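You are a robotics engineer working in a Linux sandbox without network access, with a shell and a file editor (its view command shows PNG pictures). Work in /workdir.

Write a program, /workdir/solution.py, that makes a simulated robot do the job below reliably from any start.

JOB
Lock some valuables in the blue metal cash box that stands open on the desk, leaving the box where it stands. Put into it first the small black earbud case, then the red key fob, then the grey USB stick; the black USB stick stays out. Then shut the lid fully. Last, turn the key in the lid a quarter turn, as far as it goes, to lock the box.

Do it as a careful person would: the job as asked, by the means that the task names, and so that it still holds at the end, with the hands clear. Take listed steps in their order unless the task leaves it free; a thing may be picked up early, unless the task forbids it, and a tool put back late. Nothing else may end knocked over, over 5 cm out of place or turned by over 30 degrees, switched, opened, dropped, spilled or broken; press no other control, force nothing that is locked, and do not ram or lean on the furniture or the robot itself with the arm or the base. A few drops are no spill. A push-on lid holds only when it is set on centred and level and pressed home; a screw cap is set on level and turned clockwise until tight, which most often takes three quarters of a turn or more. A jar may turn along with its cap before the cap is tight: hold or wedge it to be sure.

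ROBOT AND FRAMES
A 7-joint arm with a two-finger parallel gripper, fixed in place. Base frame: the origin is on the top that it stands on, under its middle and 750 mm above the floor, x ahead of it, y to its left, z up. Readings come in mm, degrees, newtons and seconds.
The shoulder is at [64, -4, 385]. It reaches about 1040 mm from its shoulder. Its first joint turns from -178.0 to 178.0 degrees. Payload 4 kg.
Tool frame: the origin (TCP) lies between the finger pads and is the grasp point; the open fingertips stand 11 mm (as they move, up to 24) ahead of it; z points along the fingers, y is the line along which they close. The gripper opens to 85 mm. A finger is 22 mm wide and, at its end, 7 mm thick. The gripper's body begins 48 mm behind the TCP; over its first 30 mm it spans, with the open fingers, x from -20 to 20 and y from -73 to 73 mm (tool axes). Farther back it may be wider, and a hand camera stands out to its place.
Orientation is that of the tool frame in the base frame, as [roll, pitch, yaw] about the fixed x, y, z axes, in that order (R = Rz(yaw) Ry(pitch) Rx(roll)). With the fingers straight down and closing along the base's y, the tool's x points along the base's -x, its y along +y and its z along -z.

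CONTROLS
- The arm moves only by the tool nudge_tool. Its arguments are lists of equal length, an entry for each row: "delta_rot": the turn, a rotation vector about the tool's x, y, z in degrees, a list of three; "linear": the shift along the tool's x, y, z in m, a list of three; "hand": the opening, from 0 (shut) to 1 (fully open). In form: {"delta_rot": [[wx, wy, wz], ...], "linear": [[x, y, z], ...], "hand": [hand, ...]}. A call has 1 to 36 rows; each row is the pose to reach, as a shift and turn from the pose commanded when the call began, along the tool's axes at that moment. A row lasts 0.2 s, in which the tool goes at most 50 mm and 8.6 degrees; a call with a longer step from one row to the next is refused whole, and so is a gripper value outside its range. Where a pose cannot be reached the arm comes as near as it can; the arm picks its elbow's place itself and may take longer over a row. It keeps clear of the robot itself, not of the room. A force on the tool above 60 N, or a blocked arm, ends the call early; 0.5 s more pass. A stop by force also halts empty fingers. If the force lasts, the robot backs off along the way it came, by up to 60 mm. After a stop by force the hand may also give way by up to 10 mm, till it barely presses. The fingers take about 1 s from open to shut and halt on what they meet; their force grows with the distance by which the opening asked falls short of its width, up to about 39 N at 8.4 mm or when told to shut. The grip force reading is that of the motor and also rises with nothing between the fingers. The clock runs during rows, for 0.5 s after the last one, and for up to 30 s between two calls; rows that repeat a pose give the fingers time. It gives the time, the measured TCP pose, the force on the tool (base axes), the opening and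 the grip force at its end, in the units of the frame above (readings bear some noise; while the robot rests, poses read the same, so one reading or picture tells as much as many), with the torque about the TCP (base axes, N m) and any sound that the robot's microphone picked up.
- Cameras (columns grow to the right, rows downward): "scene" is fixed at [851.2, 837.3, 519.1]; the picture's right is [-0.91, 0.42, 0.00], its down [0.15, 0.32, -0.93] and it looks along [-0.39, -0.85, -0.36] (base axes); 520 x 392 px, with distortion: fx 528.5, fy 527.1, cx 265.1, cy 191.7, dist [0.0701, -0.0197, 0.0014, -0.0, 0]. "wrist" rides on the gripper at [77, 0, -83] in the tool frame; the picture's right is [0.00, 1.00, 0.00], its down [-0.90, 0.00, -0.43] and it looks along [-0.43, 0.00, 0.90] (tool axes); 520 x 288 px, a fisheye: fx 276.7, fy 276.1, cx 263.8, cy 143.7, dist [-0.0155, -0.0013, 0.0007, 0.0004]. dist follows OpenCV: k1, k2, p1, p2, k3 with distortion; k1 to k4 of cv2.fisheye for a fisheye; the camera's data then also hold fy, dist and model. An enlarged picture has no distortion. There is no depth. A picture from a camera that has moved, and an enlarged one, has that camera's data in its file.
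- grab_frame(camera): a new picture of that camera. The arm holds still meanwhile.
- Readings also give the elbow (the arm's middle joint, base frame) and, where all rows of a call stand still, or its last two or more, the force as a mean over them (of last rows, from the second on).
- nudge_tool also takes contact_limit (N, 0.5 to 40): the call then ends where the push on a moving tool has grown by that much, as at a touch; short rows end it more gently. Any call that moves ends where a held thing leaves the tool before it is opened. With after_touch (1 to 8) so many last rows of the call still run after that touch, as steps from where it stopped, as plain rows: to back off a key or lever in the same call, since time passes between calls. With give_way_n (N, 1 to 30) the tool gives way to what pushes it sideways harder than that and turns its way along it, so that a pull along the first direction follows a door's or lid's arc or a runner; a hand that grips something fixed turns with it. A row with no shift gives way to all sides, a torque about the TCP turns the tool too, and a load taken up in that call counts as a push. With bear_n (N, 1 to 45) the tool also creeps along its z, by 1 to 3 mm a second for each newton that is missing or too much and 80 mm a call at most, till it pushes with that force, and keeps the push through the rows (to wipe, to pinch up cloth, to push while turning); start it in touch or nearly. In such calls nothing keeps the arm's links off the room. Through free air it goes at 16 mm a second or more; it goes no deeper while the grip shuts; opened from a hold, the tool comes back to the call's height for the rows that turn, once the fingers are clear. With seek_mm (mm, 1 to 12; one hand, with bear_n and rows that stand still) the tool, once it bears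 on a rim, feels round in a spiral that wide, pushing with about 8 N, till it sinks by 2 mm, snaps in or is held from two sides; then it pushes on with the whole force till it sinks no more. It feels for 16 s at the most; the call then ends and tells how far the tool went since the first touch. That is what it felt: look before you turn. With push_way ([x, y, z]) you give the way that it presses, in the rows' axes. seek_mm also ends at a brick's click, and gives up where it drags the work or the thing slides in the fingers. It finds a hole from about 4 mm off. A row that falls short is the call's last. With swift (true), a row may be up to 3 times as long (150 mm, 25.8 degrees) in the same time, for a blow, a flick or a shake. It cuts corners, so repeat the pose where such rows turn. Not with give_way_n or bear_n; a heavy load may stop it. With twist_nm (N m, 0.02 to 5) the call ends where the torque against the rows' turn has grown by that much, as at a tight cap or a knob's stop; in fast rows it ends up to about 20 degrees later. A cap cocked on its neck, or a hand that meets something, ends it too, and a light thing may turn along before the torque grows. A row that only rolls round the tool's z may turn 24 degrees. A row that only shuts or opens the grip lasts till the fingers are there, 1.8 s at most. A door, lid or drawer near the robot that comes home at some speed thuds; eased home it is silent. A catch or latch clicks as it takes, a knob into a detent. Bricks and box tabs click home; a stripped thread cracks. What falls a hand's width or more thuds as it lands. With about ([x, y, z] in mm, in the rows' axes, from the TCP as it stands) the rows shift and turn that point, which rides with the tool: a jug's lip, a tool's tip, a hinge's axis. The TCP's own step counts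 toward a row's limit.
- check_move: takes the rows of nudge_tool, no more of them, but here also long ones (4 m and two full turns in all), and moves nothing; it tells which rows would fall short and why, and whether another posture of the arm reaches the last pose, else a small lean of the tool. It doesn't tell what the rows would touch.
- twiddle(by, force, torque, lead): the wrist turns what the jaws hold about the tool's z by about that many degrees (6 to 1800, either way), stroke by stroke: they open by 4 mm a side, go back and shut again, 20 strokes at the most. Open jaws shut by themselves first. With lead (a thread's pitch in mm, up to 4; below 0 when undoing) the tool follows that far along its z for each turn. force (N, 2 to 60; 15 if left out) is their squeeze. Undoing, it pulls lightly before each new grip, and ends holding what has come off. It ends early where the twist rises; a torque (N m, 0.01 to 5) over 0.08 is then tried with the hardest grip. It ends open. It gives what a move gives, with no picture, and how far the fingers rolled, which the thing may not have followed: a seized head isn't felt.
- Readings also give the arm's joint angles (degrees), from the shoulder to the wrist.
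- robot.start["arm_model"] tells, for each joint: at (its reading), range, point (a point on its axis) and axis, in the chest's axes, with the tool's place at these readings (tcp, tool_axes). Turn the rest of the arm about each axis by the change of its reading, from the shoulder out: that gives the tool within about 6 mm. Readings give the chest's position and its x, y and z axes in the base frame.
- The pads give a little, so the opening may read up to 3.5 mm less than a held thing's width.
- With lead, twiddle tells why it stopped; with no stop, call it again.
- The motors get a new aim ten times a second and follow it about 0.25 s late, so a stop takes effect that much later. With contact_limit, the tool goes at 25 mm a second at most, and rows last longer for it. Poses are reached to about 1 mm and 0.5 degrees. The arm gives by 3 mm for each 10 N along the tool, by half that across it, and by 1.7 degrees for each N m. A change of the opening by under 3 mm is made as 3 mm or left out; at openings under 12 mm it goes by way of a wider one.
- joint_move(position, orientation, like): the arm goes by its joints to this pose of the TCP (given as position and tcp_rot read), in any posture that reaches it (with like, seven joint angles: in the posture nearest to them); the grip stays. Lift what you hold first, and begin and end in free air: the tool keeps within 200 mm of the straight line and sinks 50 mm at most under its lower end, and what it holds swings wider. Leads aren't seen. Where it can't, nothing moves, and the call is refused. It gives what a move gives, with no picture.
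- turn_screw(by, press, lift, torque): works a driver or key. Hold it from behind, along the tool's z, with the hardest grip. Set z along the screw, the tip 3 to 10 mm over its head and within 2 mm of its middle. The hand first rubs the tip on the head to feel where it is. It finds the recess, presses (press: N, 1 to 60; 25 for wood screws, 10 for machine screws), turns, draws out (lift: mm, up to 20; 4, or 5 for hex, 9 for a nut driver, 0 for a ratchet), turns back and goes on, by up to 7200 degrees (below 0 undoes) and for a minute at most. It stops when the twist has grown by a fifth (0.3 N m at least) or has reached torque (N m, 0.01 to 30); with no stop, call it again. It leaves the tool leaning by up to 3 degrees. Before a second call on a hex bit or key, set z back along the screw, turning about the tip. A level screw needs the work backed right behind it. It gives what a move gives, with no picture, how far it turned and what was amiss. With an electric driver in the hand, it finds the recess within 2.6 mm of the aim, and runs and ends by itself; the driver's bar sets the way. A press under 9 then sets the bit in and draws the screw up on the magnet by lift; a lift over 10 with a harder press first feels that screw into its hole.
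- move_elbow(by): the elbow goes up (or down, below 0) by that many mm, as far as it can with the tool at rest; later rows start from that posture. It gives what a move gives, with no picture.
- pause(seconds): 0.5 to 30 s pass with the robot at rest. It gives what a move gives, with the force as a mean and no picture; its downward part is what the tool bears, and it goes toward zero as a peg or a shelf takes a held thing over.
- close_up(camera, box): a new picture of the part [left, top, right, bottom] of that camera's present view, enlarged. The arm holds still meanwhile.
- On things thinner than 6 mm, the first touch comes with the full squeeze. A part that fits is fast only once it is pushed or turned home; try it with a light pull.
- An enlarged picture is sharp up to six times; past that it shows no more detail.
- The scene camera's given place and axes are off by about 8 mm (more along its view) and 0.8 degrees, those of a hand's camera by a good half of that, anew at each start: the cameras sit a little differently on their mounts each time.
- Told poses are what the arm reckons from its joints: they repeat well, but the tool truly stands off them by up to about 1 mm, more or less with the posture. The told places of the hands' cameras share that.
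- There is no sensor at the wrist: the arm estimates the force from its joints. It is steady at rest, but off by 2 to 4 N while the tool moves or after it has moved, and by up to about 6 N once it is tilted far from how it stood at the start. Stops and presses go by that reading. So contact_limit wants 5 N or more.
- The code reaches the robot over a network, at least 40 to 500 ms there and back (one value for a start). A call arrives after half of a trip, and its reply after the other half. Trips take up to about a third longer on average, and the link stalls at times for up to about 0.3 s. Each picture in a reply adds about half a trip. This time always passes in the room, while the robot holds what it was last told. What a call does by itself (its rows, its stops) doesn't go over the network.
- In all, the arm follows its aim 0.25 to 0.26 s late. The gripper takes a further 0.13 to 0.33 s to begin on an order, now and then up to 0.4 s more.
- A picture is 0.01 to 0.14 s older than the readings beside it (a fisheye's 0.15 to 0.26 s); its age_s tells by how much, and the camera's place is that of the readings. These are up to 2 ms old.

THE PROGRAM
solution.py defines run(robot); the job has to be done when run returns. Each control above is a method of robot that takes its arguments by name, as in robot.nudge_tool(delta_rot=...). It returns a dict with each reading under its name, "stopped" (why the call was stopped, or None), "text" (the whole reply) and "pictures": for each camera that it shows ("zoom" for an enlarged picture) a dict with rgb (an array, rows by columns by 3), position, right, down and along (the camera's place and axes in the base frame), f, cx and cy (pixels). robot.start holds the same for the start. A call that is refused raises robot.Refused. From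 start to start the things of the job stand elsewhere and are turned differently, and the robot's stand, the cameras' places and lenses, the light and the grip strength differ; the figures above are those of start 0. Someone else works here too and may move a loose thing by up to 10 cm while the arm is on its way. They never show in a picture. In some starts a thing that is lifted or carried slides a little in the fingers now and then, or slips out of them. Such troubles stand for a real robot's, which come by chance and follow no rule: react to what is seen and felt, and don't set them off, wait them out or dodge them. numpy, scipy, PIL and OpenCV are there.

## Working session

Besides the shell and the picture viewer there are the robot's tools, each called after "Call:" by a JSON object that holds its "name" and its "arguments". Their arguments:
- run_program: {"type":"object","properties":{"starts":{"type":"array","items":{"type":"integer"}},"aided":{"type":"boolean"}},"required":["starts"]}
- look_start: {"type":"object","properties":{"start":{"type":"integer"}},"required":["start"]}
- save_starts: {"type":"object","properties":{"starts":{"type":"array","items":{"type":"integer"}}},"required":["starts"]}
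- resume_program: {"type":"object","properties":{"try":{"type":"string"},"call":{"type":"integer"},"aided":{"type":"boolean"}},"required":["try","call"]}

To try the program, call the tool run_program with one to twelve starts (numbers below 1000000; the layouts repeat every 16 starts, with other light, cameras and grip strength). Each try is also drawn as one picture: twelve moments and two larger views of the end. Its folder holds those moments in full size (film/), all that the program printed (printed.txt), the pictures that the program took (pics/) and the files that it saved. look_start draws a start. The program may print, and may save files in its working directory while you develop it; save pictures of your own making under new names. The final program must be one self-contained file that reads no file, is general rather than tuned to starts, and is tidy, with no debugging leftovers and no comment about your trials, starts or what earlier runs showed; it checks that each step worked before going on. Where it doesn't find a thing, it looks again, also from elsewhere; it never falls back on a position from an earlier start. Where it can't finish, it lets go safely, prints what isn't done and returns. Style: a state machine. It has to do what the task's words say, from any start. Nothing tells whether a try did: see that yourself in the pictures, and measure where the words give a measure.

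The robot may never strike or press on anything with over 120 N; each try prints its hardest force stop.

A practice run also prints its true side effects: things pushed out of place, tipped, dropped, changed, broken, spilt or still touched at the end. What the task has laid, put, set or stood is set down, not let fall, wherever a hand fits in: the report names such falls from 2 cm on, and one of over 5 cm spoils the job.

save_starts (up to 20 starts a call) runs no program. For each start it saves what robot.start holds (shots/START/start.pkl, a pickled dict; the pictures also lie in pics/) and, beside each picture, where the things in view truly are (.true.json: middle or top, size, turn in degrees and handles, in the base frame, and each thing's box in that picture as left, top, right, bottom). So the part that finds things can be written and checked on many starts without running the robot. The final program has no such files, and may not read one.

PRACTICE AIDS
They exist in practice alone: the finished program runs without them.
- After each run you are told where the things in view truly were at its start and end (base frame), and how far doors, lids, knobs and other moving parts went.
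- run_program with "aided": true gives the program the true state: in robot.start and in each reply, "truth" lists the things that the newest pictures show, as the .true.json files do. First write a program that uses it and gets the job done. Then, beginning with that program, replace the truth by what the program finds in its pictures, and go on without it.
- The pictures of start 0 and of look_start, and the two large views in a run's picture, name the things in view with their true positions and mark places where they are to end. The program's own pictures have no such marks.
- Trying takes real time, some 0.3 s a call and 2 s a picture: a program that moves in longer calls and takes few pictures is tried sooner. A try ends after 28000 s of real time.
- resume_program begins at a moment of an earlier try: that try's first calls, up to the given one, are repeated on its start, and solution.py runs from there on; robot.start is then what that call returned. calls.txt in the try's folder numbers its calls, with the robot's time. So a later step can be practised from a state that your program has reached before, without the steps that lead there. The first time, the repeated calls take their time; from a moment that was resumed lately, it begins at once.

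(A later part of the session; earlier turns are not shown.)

View /workdir/pics/m0.png

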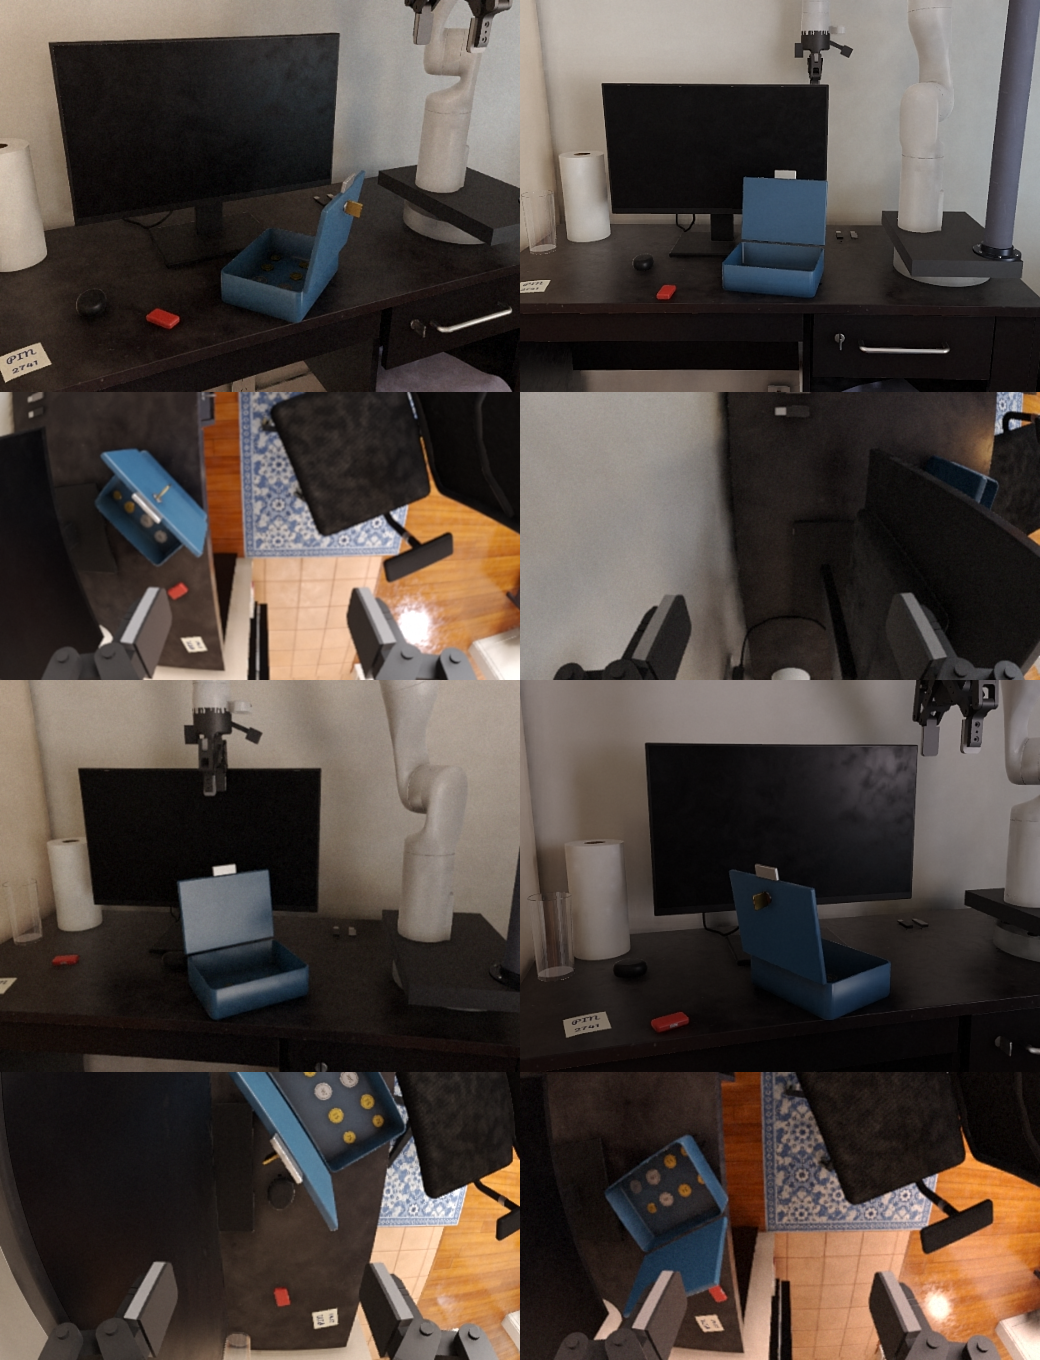

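View /workdir/pics/m1.png

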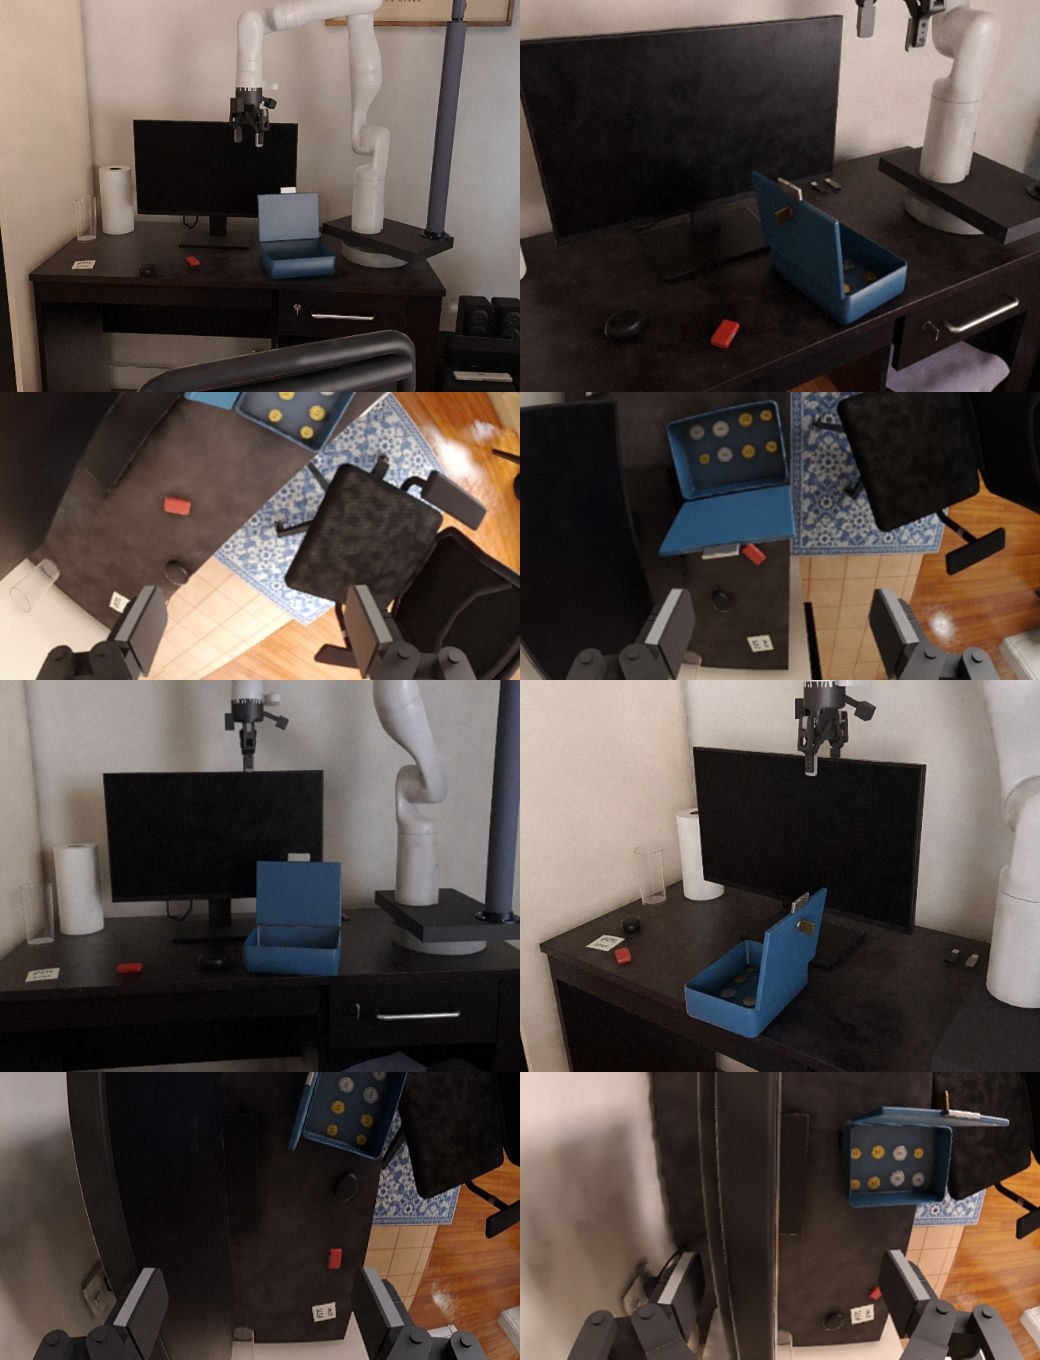

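View /workdir/pics/m2.png

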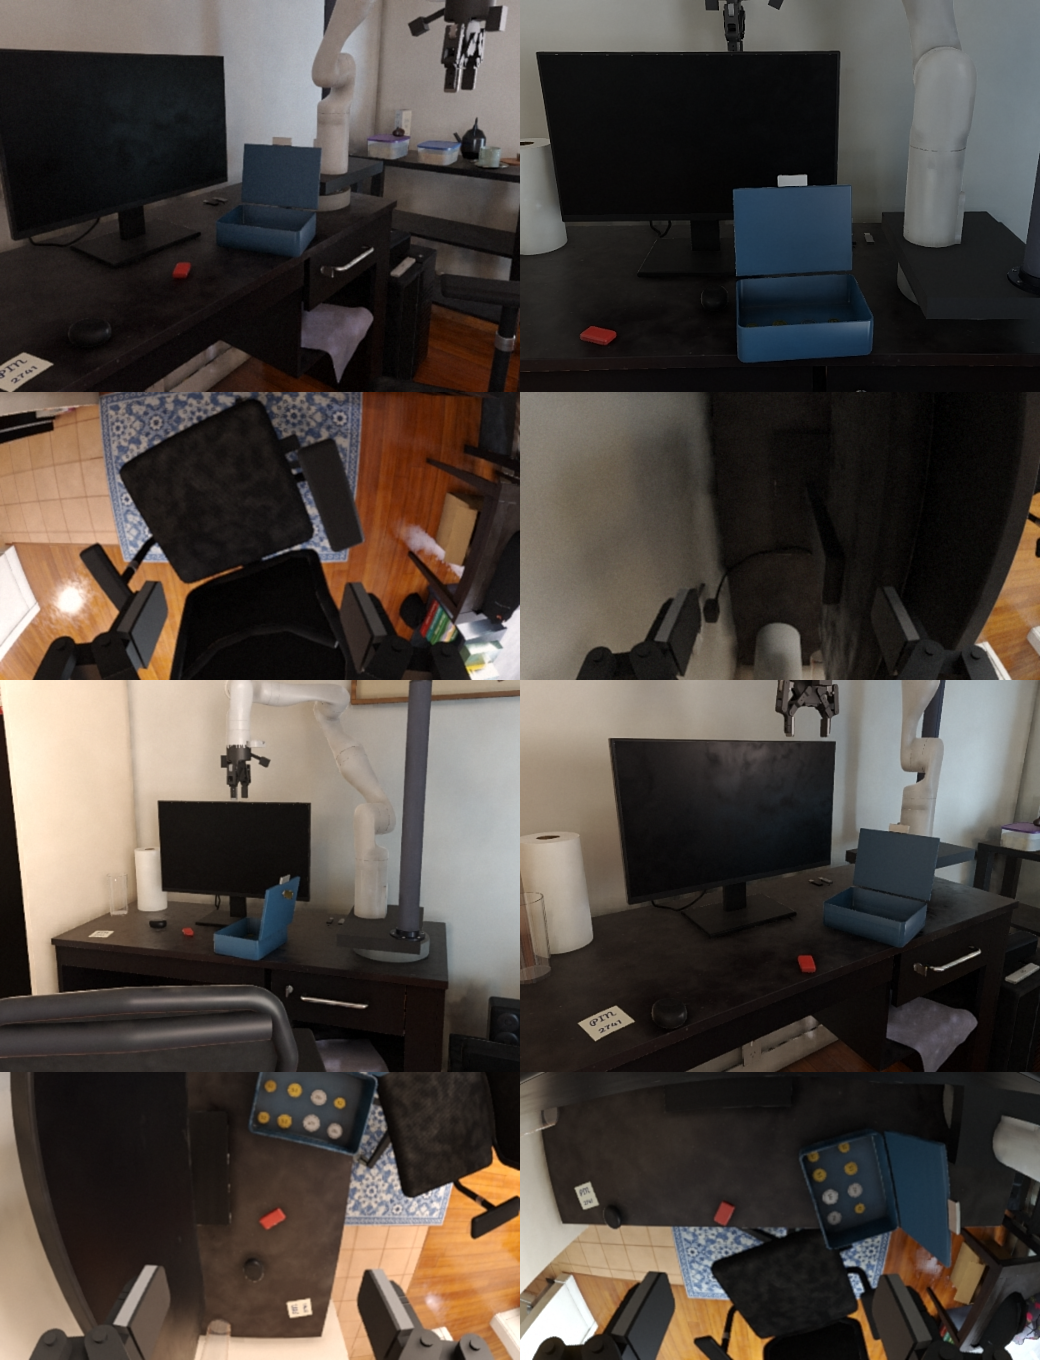

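View /workdir/pics/m3.png

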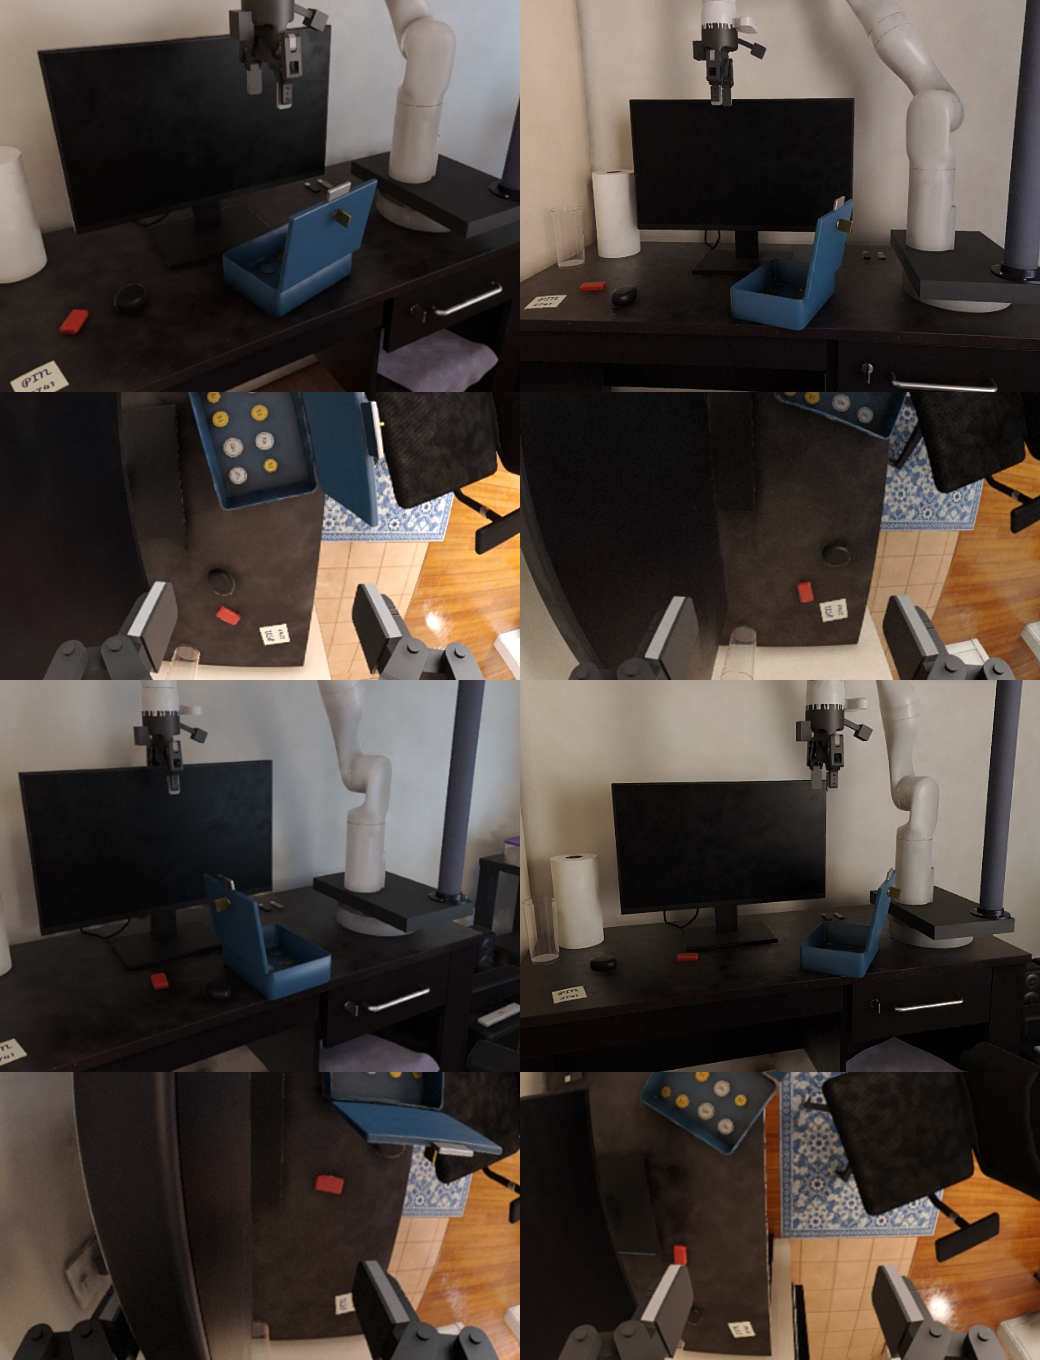

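```bash
cd /workdir; mkdir -p dev; cat > solution.py <<'EOF'
import numpy as np, pickle
from scipy.spatial.transform import Rotation as Rot

def pose(r):
    return np.array(r['position'],float), Rot.from_euler('xyz', r['tcp_rot'], degrees=True).as_matrix()

class A:
    def __init__(s, robot):
        s.r=robot; s.last=robot.start; s.hand=1.0; s.log=[]
    def go(s,p,R,hand=None,step=45,rstep=8,**kw):
        if hand is not None: s.hand=hand
        while True:
            p0,R0=pose(s.last)
            d=R0.T@(np.array(p)-p0); w=Rot.from_matrix(R0.T@R).as_rotvec(degrees=True)
            n=int(max(1,np.ceil(np.linalg.norm(d)/step),np.ceil(np.linalg.norm(w)/rstep)))
            m=min(n,35)
            fr=[(i+1)/n for i in range(m)]
            fr.append(fr[-1])
            s.last=s.r.nudge_tool(delta_rot=[(w*f).tolist() for f in fr],linear=[(d*f/1000).tolist() for f in fr],hand=[s.hand]*len(fr),**kw)
            print('go',np.round(p),'->',s.last['position'],s.last['tcp_rot'],s.last['joint angles'],s.last['stopped'],list(s.last['pictures']))
            if m==n or s.last['stopped']: return s.last

def down(yaw,tilt=0):
    return Rot.from_euler('z',yaw,degrees=True).as_matrix()@np.diag([-1.,1,-1])@Rot.from_euler('y',tilt,degrees=True).as_matrix()

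def run(robot):
    a=A(robot)
    print(robot.start.get('truth'))
    def cu(cam,box):
        r=robot.close_up(camera=cam,box=box); print(r['text']); print({k:(v if k!='rgb' else v.shape) for k,v in r['pictures']['zoom'].items()}); print(r.get('truth'))
    cu('scene',[290,160,377,225])
    cu('scene',[200,160,400,330])
    cu('scene',[60,270,200,350])
    r=a.go([450,200,330],down(0)); print(r['text'])
    r=robot.grab_frame(camera='wrist'); print(r['text'])
    r=robot.grab_frame(camera='scene')
    cu('scene',[250,0,480,200])
    r=a.go([450,200,330],down(60))
    cu('scene',[250,0,480,200])
    r=a.go([500,100,300],down(0))
    robot.grab_frame(camera='wrist')
    cu('wrist',[150,40,380,200])
    r=a.go([500,100,520],down(0))
    r=a.go([200,-222,520],down(-90))
    robot.grab_frame(camera='wrist')
    robot.grab_frame(camera='scene')
    cu('wrist',[190,0,340,90])
    r=robot.check_move(delta_rot=[[0,0,0]]*3,linear=[[0,0,.2],[0,0,.4],[0,0,.515]],hand=[1,1,1]); print(r)
EOF
```

```text
(no output)
```

Call:
{"name": "run_program", "arguments": {"starts": [0], "aided": true}}

```text
start 0: the program ran to its end; ended at 13 s after 18 calls; force stops 0; side effects: none; picture: runs/002_start0/film.png
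truly, at the start (base frame, mm): earbud case middle [804.0, 26.0, 13.0], turned -109.0 degrees; cash box middle [479.0, 89.0, 30.0], turned 40.0 degrees; key fob middle [705.0, 110.0, 6.0], turned -55.0 degrees; USB stick middle [180.0, -222.0, 4.0], turned 180.0 degrees; cash box lid middle [418.0, 162.0, 138.0], turned to 100.0 degrees (shut 0.0, open 100.0); cash box key middle [403.0, 180.0, 178.0], turned to 90.0 degrees (shut 0.0, open 90.0)
truly, at the end (base frame, mm): earbud case middle [804.0, 26.0, 13.0], turned -109.0 degrees; cash box middle [479.0, 89.0, 30.0], turned 40.0 degrees; key fob middle [705.0, 110.0, 6.0], turned -55.0 degrees; USB stick middle [180.0, -222.0, 4.0], turned 180.0 degrees; cash box lid middle [418.0, 162.0, 138.0], turned to 100.0 degrees (shut 0.0, open 100.0); cash box key middle [403.0, 180.0, 178.0], turned to 90.0 degrees (shut 0.0, open 90.0)
truly, parts that move: cash box lid turns from 0 (shut) to 100 (open) degrees: 100 at the start, 100 to 100 on the way, 100 at the end; cash box key turns from 0 (shut) to 90 (open) degrees: 90 at the start, 90 to 90 on the way, 90 at the end
0.2, -64.2, 60.3, 27.8, 103.8, 145.8] None []
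go [ 200 -222  520] -> [199.5, -221.9, 520.7] [179.9, 0.2, 90.0] [-85.0, -7.2, -22.2, 91.4, -2.8, 95.1, 152.7] None []
3.04 times; it has an f, cx and cy of its own
{'position': array([ 199.2, -145.2,  603.1]), 'right': array([1.    , 0.0025, 0.0018]), 'down': array([ 0.0016, -0.9008,  0.4342]), 'along': array([ 0.0027, -0.434 , -0.9008]), 'f': 840.5, 'cx': 255.4, 'cy': 592.4, 'age_s': 0.222, 'rgb': (520, 520, 3)}
[{'name': 'earbud case', 'centre': [804.0, 26.0, 13.0], 'size': [62.0, 48.0, 25.0], 'yaw': -109.0, 'tilt': 0, 'foot_top_z': [0.0, 25.0]}, {'name': 'cash box', 'centre': [479.0, 89.0, 30.0], 'size': [200.0, 150.0, 60.0], 'yaw': 40.0, 'tilt': 0, 'foot_top_z': [0.0, 60.0]}, {'name': 'key fob', 'centre': [705.0, 110.0, 6.0], 'size': [50.0, 28.0, 12.0], 'yaw': -55.0, 'tilt': 0, 'foot_top_z': [0.0, 12.0]}, {'name': 'USB stick', 'centre': [180.0, -222.0, 4.0], 'size': [18.0, 8.0, 56.0], 'yaw': 180.0, 'tilt': 90, 'foot_top_z': [0.0, 8.0]}, {'name': 'cash box lid', 'centre': [418.0, 162.0, 138.0], 'handles': [[409.0, 174.0, 222.0]], 'moves': 'turns', 'axis': [-0.77, -0.64, 0.0], 'pivot': [430.0, 148.0, 61.0], 'now': 100.0, 'shut_open': [0.0, 100.0]}, {'name': 'cash box key', 'centre': [403.0, 180.0, 178.0], 'handles': [[399.0, 186.0, 176.0]], 'moves': 'turns', 'axis': [0.63, -0.76, 0.17], 'pivot': [411.0, 171.0, 180.0], 'now': 90.0, 'shut_open': [0.0, 90.0]}]
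{'stopped': None, 'text': 'every row is in reach', 'every row is in reach': '', 'truth': [{'name': 'earbud case', 'centre': [804.0, 26.0, 13.0], 'size': [62.0, 48.0, 25.0], 'yaw': -109.0, 'tilt': 0, 'foot_top_z': [0.0, 25.0]}, {'name': 'cash box', 'centre': [479.0, 89.0, 30.0], 'size': [200.0, 150.0, 60.0], 'yaw': 40.0, 'tilt': 0, 'foot_top_z': [0.0, 60.0]}, {'name': 'key fob', 'centre': [705.0, 110.0, 6.0], 'size': [50.0, 28.0, 12.0], 'yaw': -55.0, 'tilt': 0, 'foot_top_z': [0.0, 12.0]}, {'name': 'USB stick', 'centre': [180.0, -222.0, 4.0], 'size': [18.0, 8.0, 56.0], 'yaw': 180.0, 'tilt': 90, 'foot_top_z': [0.0, 8.0]}, {'name': 'cash box lid', 'centre': [418.0, 162.0, 138.0], 'handles': [[409.0, 174.0, 222.0]], 'moves': 'turns', 'axis': [-0.77, -0.64, 0.0], 'pivot': [430.0, 148.0, 61.0], 'now': 100.0, 'shut_open': [0.0, 100.0]}, {'name': 'cash box key', 'centre': [403.0, 180.0, 178.0], 'handles': [[399.0, 186.0, 176.0]], 'moves': 'turns', 'axis': [0.63, -0.76, 0.17], 'pivot': [411.0, 171.0, 180.0], 'now': 90.0, 'shut_open': [0.0, 90.0]}], 'pictures': {}}
```

```bash
cd /workdir; ls runs/002_start0 runs/002_start0/pics; cat runs/002_start0/calls.txt; grep -v "^\[{" runs/002_start0/printed.txt | cut -c1-400
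```

```text
runs/002_start0:
calls.txt
film
film.png
pics
printed.txt
solution.py

runs/002_start0/pics:
000_scene.json
000_scene.png
000_wrist.json
000_wrist.png
001_zoom.json
001_zoom.png
002_zoom.json
002_zoom.png
003_zoom.json
003_zoom.png
005_wrist.json
005_wrist.png
006_scene.json
006_scene.png
007_zoom.json
007_zoom.png
009_zoom.json
009_zoom.png
012_wrist.json
012_wrist.png
013_zoom.json
013_zoom.png
017_wrist.json
017_wrist.png
018_scene.json
018_scene.png
019_zoom.json
019_zoom.png
1 0.1 s close_up
2 0.2 s close_up
3 0.3 s close_up
4 2.1 s nudge_tool
5 2.1 s grab_frame
6 2.2 s grab_frame
7 2.4 s close_up
8 5.0 s nudge_tool
9 5.0 s close_up
10 7.4 s nudge_tool
11 7.5 s grab_frame
12 7.6 s close_up
13 9.4 s nudge_tool
14 12.6 s nudge_tool
15 12.6 s grab_frame
16 12.7 s grab_frame
17 12.8 s close_up
18 12.9 s check_move
6.00 times; it has an f, cx and cy of its own
{'position': array([851.2, 837.3, 519.1]), 'right': array([-0.9069,  0.4214,  0.    ]), 'down': array([ 0.1505,  0.324 , -0.934 ]), 'along': array([-0.3936, -0.847 , -0.3573]), 'f': 3171.2, 'cx': -149.7, 'cy': 191.0, 'age_s': 0.044, 'rgb': (392, 520, 3)}
2.31 times; it has an f, cx and cy of its own
{'position': array([851.2, 837.3, 519.1]), 'right': array([-0.9069,  0.4214,  0.    ]), 'down': array([ 0.1505,  0.324 , -0.934 ]), 'along': array([-0.3936, -0.847 , -0.3573]), 'f': 1220.1, 'cx': 179.9, 'cy': 73.3, 'age_s': 0.044, 'rgb': (392, 520, 3)}
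3.76 times; it has an f, cx and cy of its own
{'position': array([851.2, 837.3, 519.1]), 'right': array([-0.9069,  0.4214,  0.    ]), 'down': array([ 0.1505,  0.324 , -0.934 ]), 'along': array([-0.3936, -0.847 , -0.3573]), 'f': 1989.2, 'cx': 763.0, 'cy': -246.4, 'age_s': 0.02, 'rgb': (392, 520, 3)}
go [450 200 330] -> [449.8, 199.8, 329.9] [179.9, 0.0, 179.9] [28.9, 21.6, 2.7, 94.2, -1.2, 64.3, 154.1] None []
time_s: 2.1
position: [449.8, 199.8, 329.9]
tcp_rot: [179.9, 0.0, 179.9]
ft_force: [-2.4, -0.3, 0.2]
wrist_torque: [-0.18, -0.42, 0.08]
grip_width: 85.2
grip_force: 0.0
joint angles: [28.9, 21.6, 2.7, 94.2, -1.2, 64.3, 154.1]
elbow: [198.0, 70.1, 776.1]
joints allow a turn about the tool's z of: [360.0, -80.0]
chest position: [0.1, 0.0, 384.8]
chest axes: [[1.0, -0.0001, 0.0], [0.0001, 1.0, 0.0], [0.0, 0.0, 1.0]]
taken
1.97 times; it has an f, cx and cy of its own
{'position': array([851.2, 837.3, 519.1]), 'right': array([-0.9069,  0.4214,  0.    ]), 'down': array([ 0.1505,  0.324 , -0.934 ]), 'along': array([-0.3936, -0.847 , -0.3573]), 'f': 1039.7, 'cx': 65.6, 'cy': 375.2, 'age_s': 0.031, 'rgb': (392, 520, 3)}
go [450 200 330] -> [450.2, 199.8, 330.7] [-179.7, -0.1, -120.2] [-14.9, 41.7, -74.4, 92.6, 41.3, 77.8, 174.7] None []
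1.97 times; it has an f, cx and cy of its own
{'position': array([851.2, 837.3, 519.1]), 'right': array([-0.9069,  0.4214,  0.    ]), 'down': array([ 0.1505,  0.324 , -0.934 ]), 'along': array([-0.3936, -0.847 , -0.3573]), 'f': 1039.7, 'cx': 65.6, 'cy': 375.2, 'age_s': 0.044, 'rgb': (392, 520, 3)}
go [500 100 300] -> [500.5, 100.9, 299.7] [179.7, -0.2, -179.9] [-23.7, 38.9, -60.5, 93.2, 35.3, 69.3, 135.7] None []
2.01 times; it has an f, cx and cy of its own
{'position': array([423.9,  99.6, 382.1]), 'right': array([-0.0041,  1.    ,  0.0048]), 'down': array([0.9037, 0.0016, 0.4282]), 'along': array([ 0.4282,  0.0061, -0.9037]), 'f': 555.2, 'cx': 256.6, 'cy': 316.0, 'age_s': 0.222, 'rgb': (520, 520, 3)}
go [500 100 520] -> [499.8, 100.8, 519.4] [-179.9, 0.0, -179.8] [-19.1, 30.2, -64.2, 60.3, 27.8, 103.8, 145.8] None []
go [ 200 -222  520] -> [199.5, -221.9, 520.7] [179.9, 0.2, 90.0] [-85.0, -7.2, -22.2, 91.4, -2.8, 95.1, 152.7] None []
3.04 times; it has an f, cx and cy of its own
{'position': array([ 199.2, -145.2,  603.1]), 'right': array([1.    , 0.0025, 0.0018]), 'down': array([ 0.0016, -0.9008,  0.4342]), 'along': array([ 0.0027, -0.434 , -0.9008]), 'f': 840.5, 'cx': 255.4, 'cy': 592.4, 'age_s': 0.222, 'rgb': (520, 520, 3)}
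{'stopped': None, 'text': 'every row is in reach', 'every row is in reach': '', 'truth': [{'name': 'earbud case', 'centre': [804.0, 26.0, 13.0], 'size': [62.0, 48.0, 25.0], 'yaw': -109.0, 'tilt': 0, 'foot_top_z': [0.0, 25.0]}, {'name': 'cash box', 'centre': [479.0, 89.0, 30.0], 'size': [200.0, 150.0, 60.0], 'yaw': 40.0, 'tilt': 0, 'foot_top_z': [0.0, 60.0]}, {'name': 'key fob', 'centre': [705.0, 1
```

View /workdir/runs/002_start0/film.png

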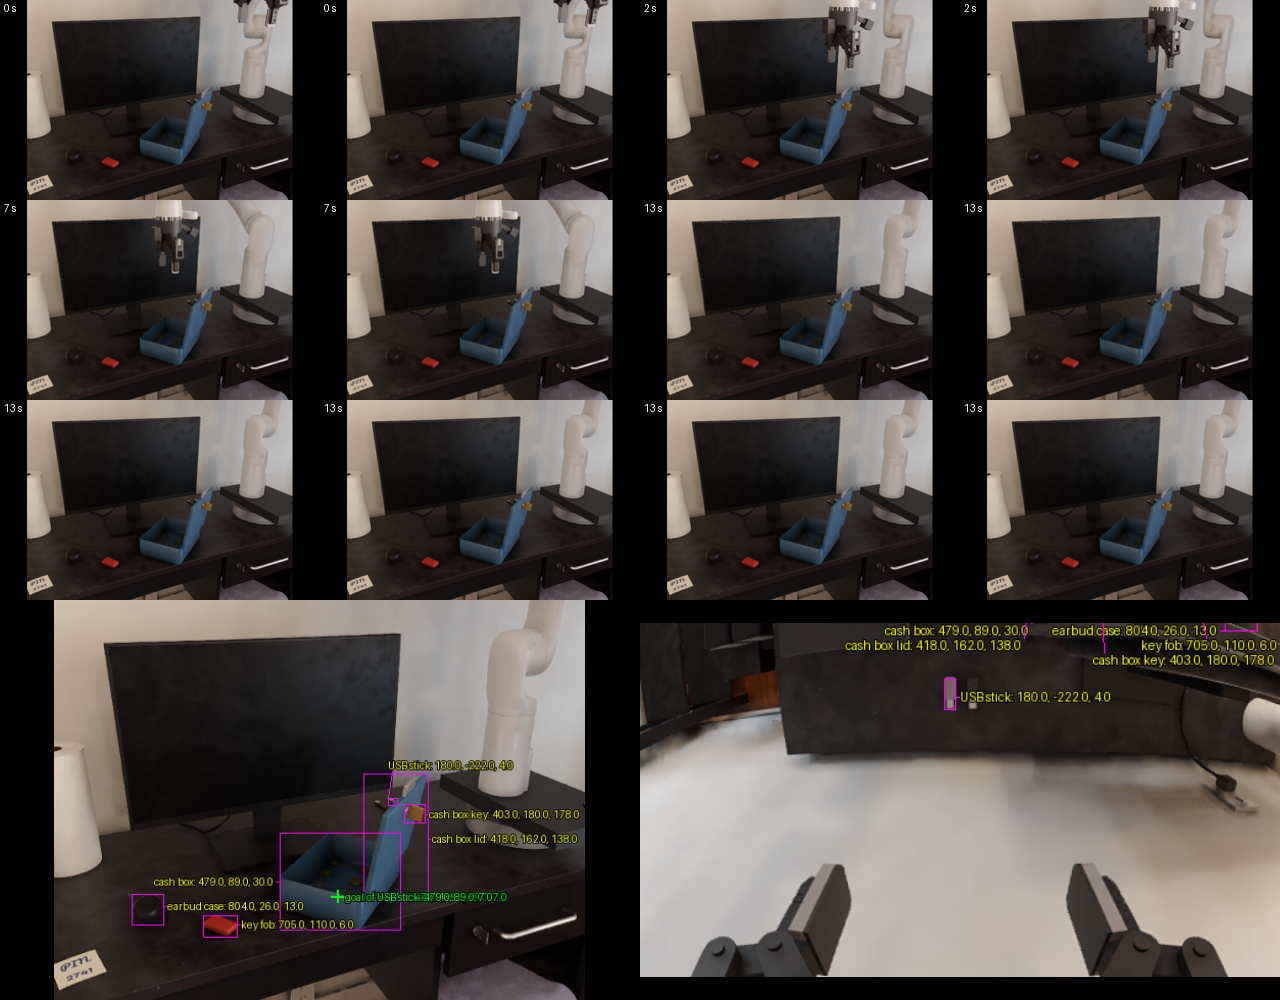

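```bash
cd /workdir; cat > dev/mont.py <<'EOF'
import sys, cv2, numpy as np
def mont(files,out,cols=3,gain=1.0,scale=1.0,gamma=1.0):
    ims=[cv2.imread(f) if isinstance(f,str) else f for f in files]
    if scale!=1: ims=[cv2.resize(i,None,fx=scale,fy=scale,interpolation=cv2.INTER_AREA if scale<1 else cv2.INTER_CUBIC) for i in ims]
    w=max(i.shape[1] for i in ims)
    rows=[]
    for k in range(0,len(ims),cols):
        r=ims[k:k+cols]; h=max(i.shape[0] for i in r)
        row=np.zeros((h,w*cols,3),np.uint8)
        for j,i in enumerate(r):
            i=(np.clip((i/255.*gain),0,1)**gamma*255).astype(np.uint8)
            row[:i.shape[0],j*w:j*w+i.shape[1]]=i
            f=files[k+j]
            if isinstance(f,str): cv2.putText(row,f.split('/')[-1][:-4],(j*w+3,12),0,0.45,(0,255,255),1)
        rows.append(row)
    cv2.imwrite(out,np.vstack(rows))
if __name__=='__main__':
    import argparse
    p=argparse.ArgumentParser(); p.add_argument('files',nargs='+'); p.add_argument('-o',default='/workdir/pics/m.png'); p.add_argument('-c',type=int,default=3); p.add_argument('-g',type=float,default=1.0); p.add_argument('-s',type=float,default=1.0)
    a=p.parse_args(); mont(a.files,a.o,a.c,gamma=a.g,scale=a.s)
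EOF
cd runs/002_start0/pics; python3 /workdir/dev/mont.py 001_zoom.png 002_zoom.png 003_zoom.png 007_zoom.png 009_zoom.png 012_wrist.png 013_zoom.png 019_zoom.png 017_wrist.png -g 0.7
```

```text
(no output)
```

View /workdir/pics/m.png

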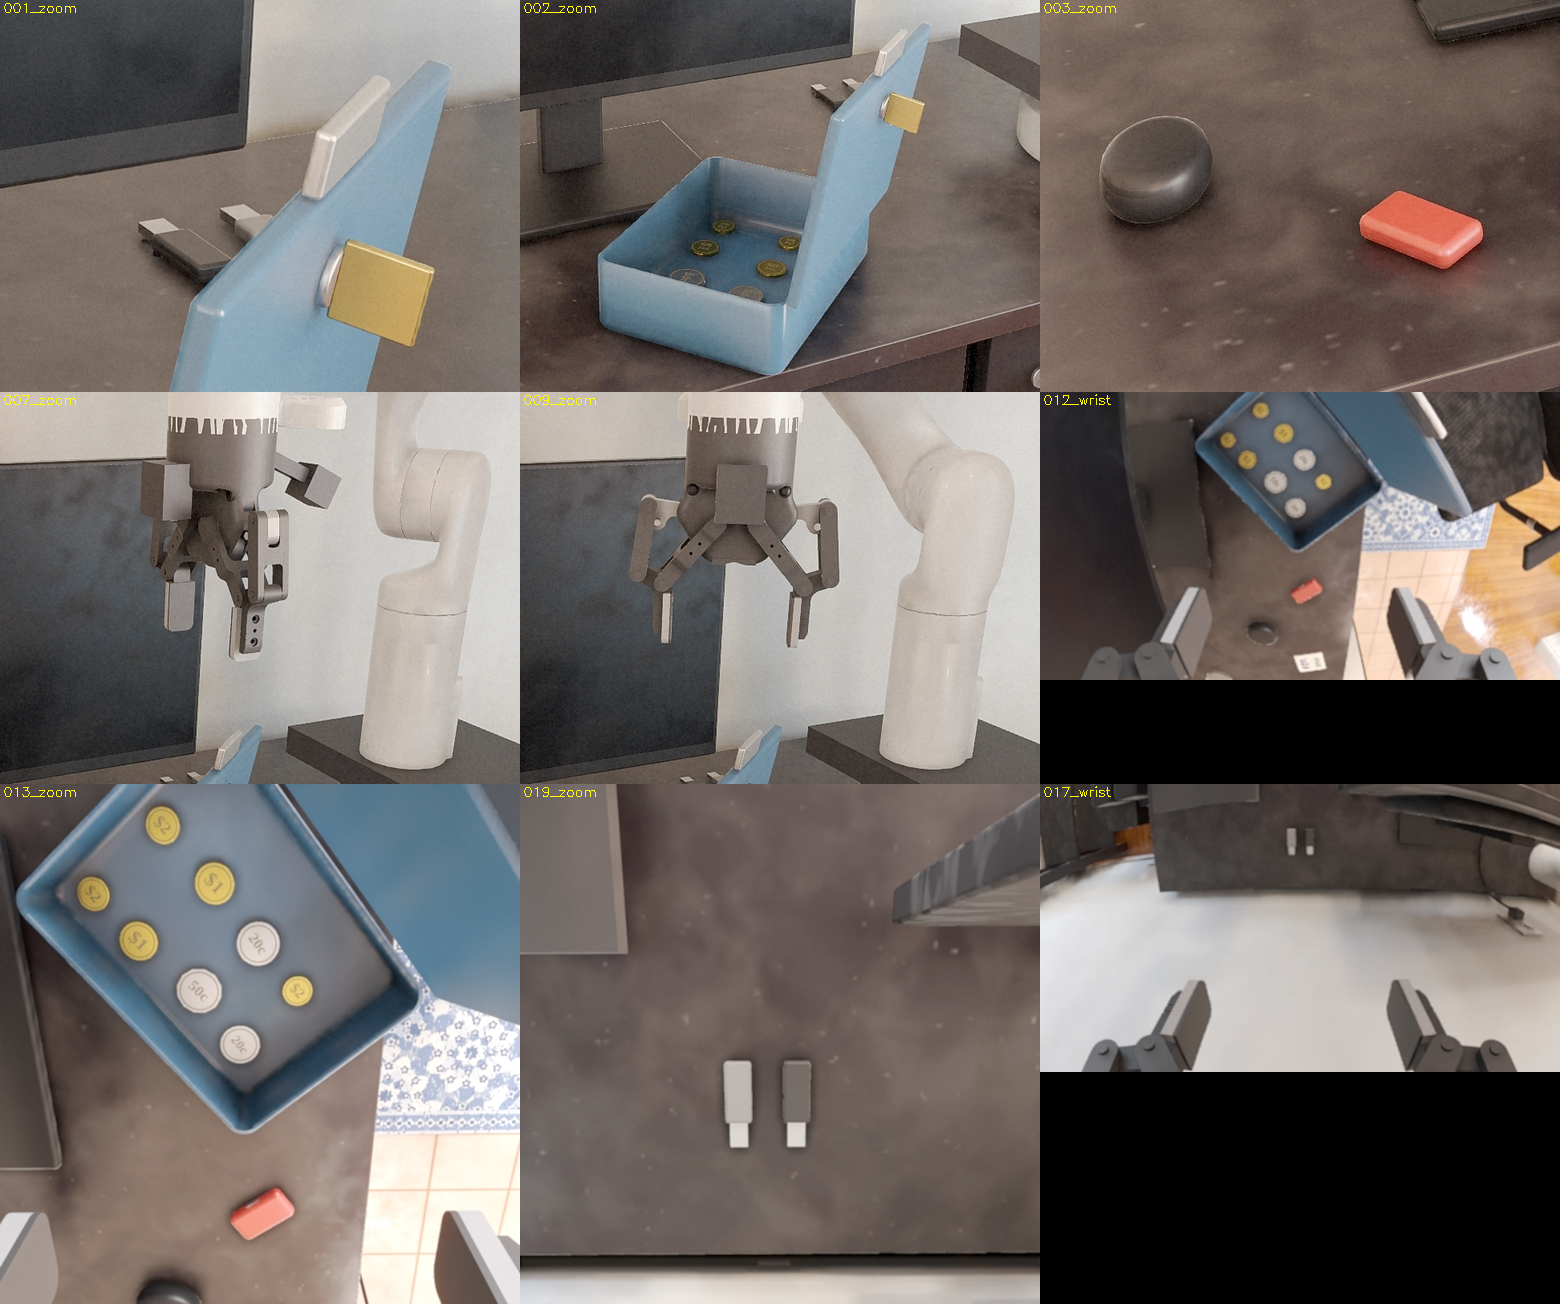

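```bash
cd /workdir; cat > dev/kin.py <<'EOF'
import numpy as np, pickle
from scipy.spatial.transform import Rotation as Rot
def skew(a): return np.array([[0,-a[2],a[1]],[a[2],0,-a[0]],[-a[1],a[0],0]])
class Kin:
    def __init__(s,start):
        m=start['arm_model']; C=np.array(start['chest axes']).T; c=np.array(start['chest position'])
        s.q0=np.radians(m['at']); s.lim=np.radians(m['range'])
        s.pt=np.array(m['point'])@C.T+c; s.ax=np.array(m['axis'])@C.T; s.ax/=np.linalg.norm(s.ax,axis=1)[:,None]
        s.p0=C@np.array(m['tcp'])+c; s.R0=Rot.from_matrix(C@np.array(m['tool_axes']).T).as_matrix()
        s.K=[skew(a) for a in s.ax]; s.K2=[k@k for k in s.K]
    def fk(s,q):
        R=np.eye(3); t=np.zeros(3); P=[];A=[]
        for i in range(7):
            P.append(R@s.pt[i]+t); A.append(R@s.ax[i])
            d=q[i]-s.q0[i]; Ri=np.eye(3)+np.sin(d)*s.K[i]+(1-np.cos(d))*s.K2[i]
            t=t+R@(s.pt[i]-Ri@s.pt[i]); R=R@Ri
        return R@s.p0+t,R@s.R0,np.array(P),np.array(A)
    def ik(s,q,p,R,n=20,W=None,qr=None,k=0):
        q=q.copy()
        for _ in range(n):
            pc,Rc,P,A=s.fk(q)
            e=np.r_[(p-pc)/1000,Rot.from_matrix(R@Rc.T).as_rotvec()]
            J=np.vstack([np.cross(A,pc-P).T/1000,A.T])
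            Wm=np.eye(7) if W is None else np.diag(W)
            Jp=Wm@J.T@np.linalg.inv(J@Wm@J.T+1e-6*np.eye(6))
            dq=Jp@e
            if qr is not None: dq+=k*(np.eye(7)-Jp@J)@(qr-q)
            q=np.clip(q+dq,s.lim[:,0],s.lim[:,1])
            if np.abs(e).max()<1e-5: break
        return q
def down(yaw,tilt=0):
    return Rot.from_euler('z',yaw,degrees=True).as_matrix()@np.diag([-1.,1,-1])@Rot.from_euler('y',tilt,degrees=True).as_matrix()
if __name__=='__main__':
    np.set_printoptions(precision=1,suppress=True,linewidth=150)
    st=pickle.load(open('/workdir/shots/0/start.pkl','rb')); K=Kin(st)
    Q=np.array([st['joint angles'],[28.9,21.6,2.7,94.2,-1.2,64.3,154.1],[-14.9,41.7,-74.4,92.6,41.3,77.8,174.7],[-23.7,38.9,-60.5,93.2,35.3,69.3,135.7],[-19.1,30.2,-64.2,60.3,27.8,103.8,145.8],[-85.0,-7.2,-22.2,91.4,-2.8,95.1,152.7]])
    for a,b in zip(Q[:-1],Q[1:]):
        q=np.radians(a); p0,R0,_,_=K.fk(q); p1,R1,P,_=K.fk(np.radians(b))
        w=Rot.from_matrix(R0.T@R1).as_rotvec()
        for f in np.linspace(0,1,40): q=K.ik(q,p0+(p1-p0)*f,R0@Rot.from_rotvec(w*f).as_matrix())
        print(p1,np.degrees(q),b)
    for s in range(16):
        K=Kin(pickle.load(open(f'/workdir/shots/{s}/start.pkl','rb')))
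        p,R,P,A=K.fk(np.zeros(7)); print(p,P[:,2],P[:,1],P[:,0])
    print(A,R)
EOF
python3 dev/kin.py
```

```text
[449.8 200.  329.6] [ 30.   21.6   4.3  94.2  -1.8  64.3 154.7] [ 28.9  21.6   2.7  94.2  -1.2  64.3 154.1]
[450.4 199.7 330.8] [-14.8  41.4 -73.9  92.6  40.9  77.5 175. ] [-14.9  41.7 -74.4  92.6  41.3  77.8 174.7]
[500.4 100.3 299. ] [-23.   38.1 -58.8  93.2  34.   68.6 136.8] [-23.7  38.9 -60.5  93.2  35.3  69.3 135.7]
[500.  101.1 519.6] [-19.3  30.5 -65.   60.3  28.3 104.  145.4] [-19.1  30.2 -64.2  60.3  27.8 103.8 145.8]
[ 199.6 -221.5  521. ] [-93.   -7.5 -28.6  91.2  -3.7  95.2 154.3] [-85.   -7.2 -22.2  91.4  -2.8  95.1 152.7]
[  60.     1.4 1429.5] [ 256.5  384.8  595.2  805.6 1014.1 1120.  1287.4] [ -0.   -5.4 -11.8  -5.4   1.    1.1   1.3] [60.1 60.1 60.1 60.1 60.1 60.1 60. ]
[  59.9    1.3 1429.5] [ 256.5  384.8  595.3  805.6 1014.1 1120.  1287.5] [ -0.   -5.4 -11.7  -5.4   1.    1.1   1.3] [60.  60.  60.  60.  60.1 60.  60. ]
[  60.2    1.2 1429.3] [ 256.4  384.7  595.1  805.5 1013.9 1119.8 1287.3] [ -0.1  -5.5 -11.8  -5.4   0.9   1.1   1.2] [60.1 60.2 60.1 60.1 60.1 60.1 60.2]
[  59.9    1.1 1429.4] [ 256.5  384.8  595.2  805.6 1014.  1119.9 1287.4] [ -0.2  -5.6 -12.   -5.6   0.7   0.9   1.1] [59.9 59.9 59.8 59.9 59.9 59.8 59.9]
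[  60.1    1.3 1429.4] [ 256.4  384.7  595.1  805.5 1014.  1119.9 1287.4] [  0.   -5.3 -11.7  -5.5   0.9   1.2   1.3] [60.  60.  60.1 60.  60.1 60.1 60.1]
[  59.9    1.5 1429.4] [ 256.5  384.8  595.2  805.6 1013.9 1119.9 1287.4] [  0.1  -5.3 -11.7  -5.3   1.1   1.2   1.5] [59.9 59.9 59.9 60.  60.  60.  60. ]
[  60.3    1.3 1429.5] [ 256.5  384.8  595.2  805.6 1014.  1120.  1287.4] [  0.1  -5.3 -11.6  -5.2   1.2   1.3   1.4] [60.1 60.2 60.2 60.2 60.3 60.3 60.3]
[  59.7    1.3 1429.3] [ 256.4  384.7  595.1  805.5 1014.  1119.8 1287.3] [ -0.   -5.4 -11.8  -5.4   1.    1.2   1.4] [59.9 59.9 59.9 59.9 59.8 59.8 59.8]
[  59.9    1.4 1429.2] [ 256.3  384.6  595.   805.4 1013.8 1119.7 1287.2] [ -0.1  -5.4 -11.8  -5.4   0.9   1.1   1.3] [60.  60.  60.  60.  59.9 59.9 60. ]
[  59.8    1.4 1429.5] [ 256.5  384.8  595.2  805.6 1014.  1120.  1287.4] [  0.1  -5.3 -11.7  -5.3   1.1   1.2   1.4] [59.9 59.9 59.9 59.9 59.9 59.9 59.9]
[  60.2    1.1 1429.5] [ 256.5  384.8  595.2  805.7 1014.  1120.  1287.5] [ -0.1  -5.5 -11.9  -5.5   0.8   1.    1.1] [60.2 60.2 60.2 60.2 60.3 60.2 60.2]
[  60.1    1.5 1429.4] [ 256.5  384.8  595.2  805.6 1014.  1119.9 1287.4] [  0.2  -5.1 -11.5  -5.2   1.2   1.4   1.6] [60.1 60.1 60.1 60.2 60.2 60.1 60.1]
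[  60.1    1.4 1429.2] [ 256.3  384.6  595.   805.3 1013.8 1119.7 1287.2] [ -0.   -5.3 -11.8  -5.4   1.    1.1   1.4] [60.1 60.1 60.1 60.1 60.  60.  60. ]
[  60.     1.3 1429.3] [ 256.4  384.7  595.2  805.5 1013.9 1119.8 1287.3] [  0.1  -5.3 -11.7  -5.3   1.1   1.3   1.4] [60.  60.  60.  60.  59.9 60.  60. ]
[  60.1    1.3 1429.5] [ 256.6  384.9  595.3  805.7 1014.2 1120.  1287.5] [ -0.   -5.4 -11.8  -5.4   1.    1.2   1.3] [60.2 60.2 60.1 60.1 60.2 60.1 60.1]
[  59.9    1.4 1429.3] [ 256.4  384.7  595.1  805.5 1013.9 1119.8 1287.2] [ -0.   -5.4 -11.8  -5.4   1.    1.1   1.4] [59.9 59.9 59.9 59.9 59.9 59.9 59.9]
[[ 0.  0.  1.]
 [ 0.  1.  0.]
 [ 0.  0. -1.]
 [ 0.  1.  0.]
 [ 0. -0. -1.]
 [ 0.  1. -0.]
 [ 0.  0. -1.]] [[-1. -0. -0.]
 [ 0. -1. -0.]
 [-0. -0.  1.]]
```

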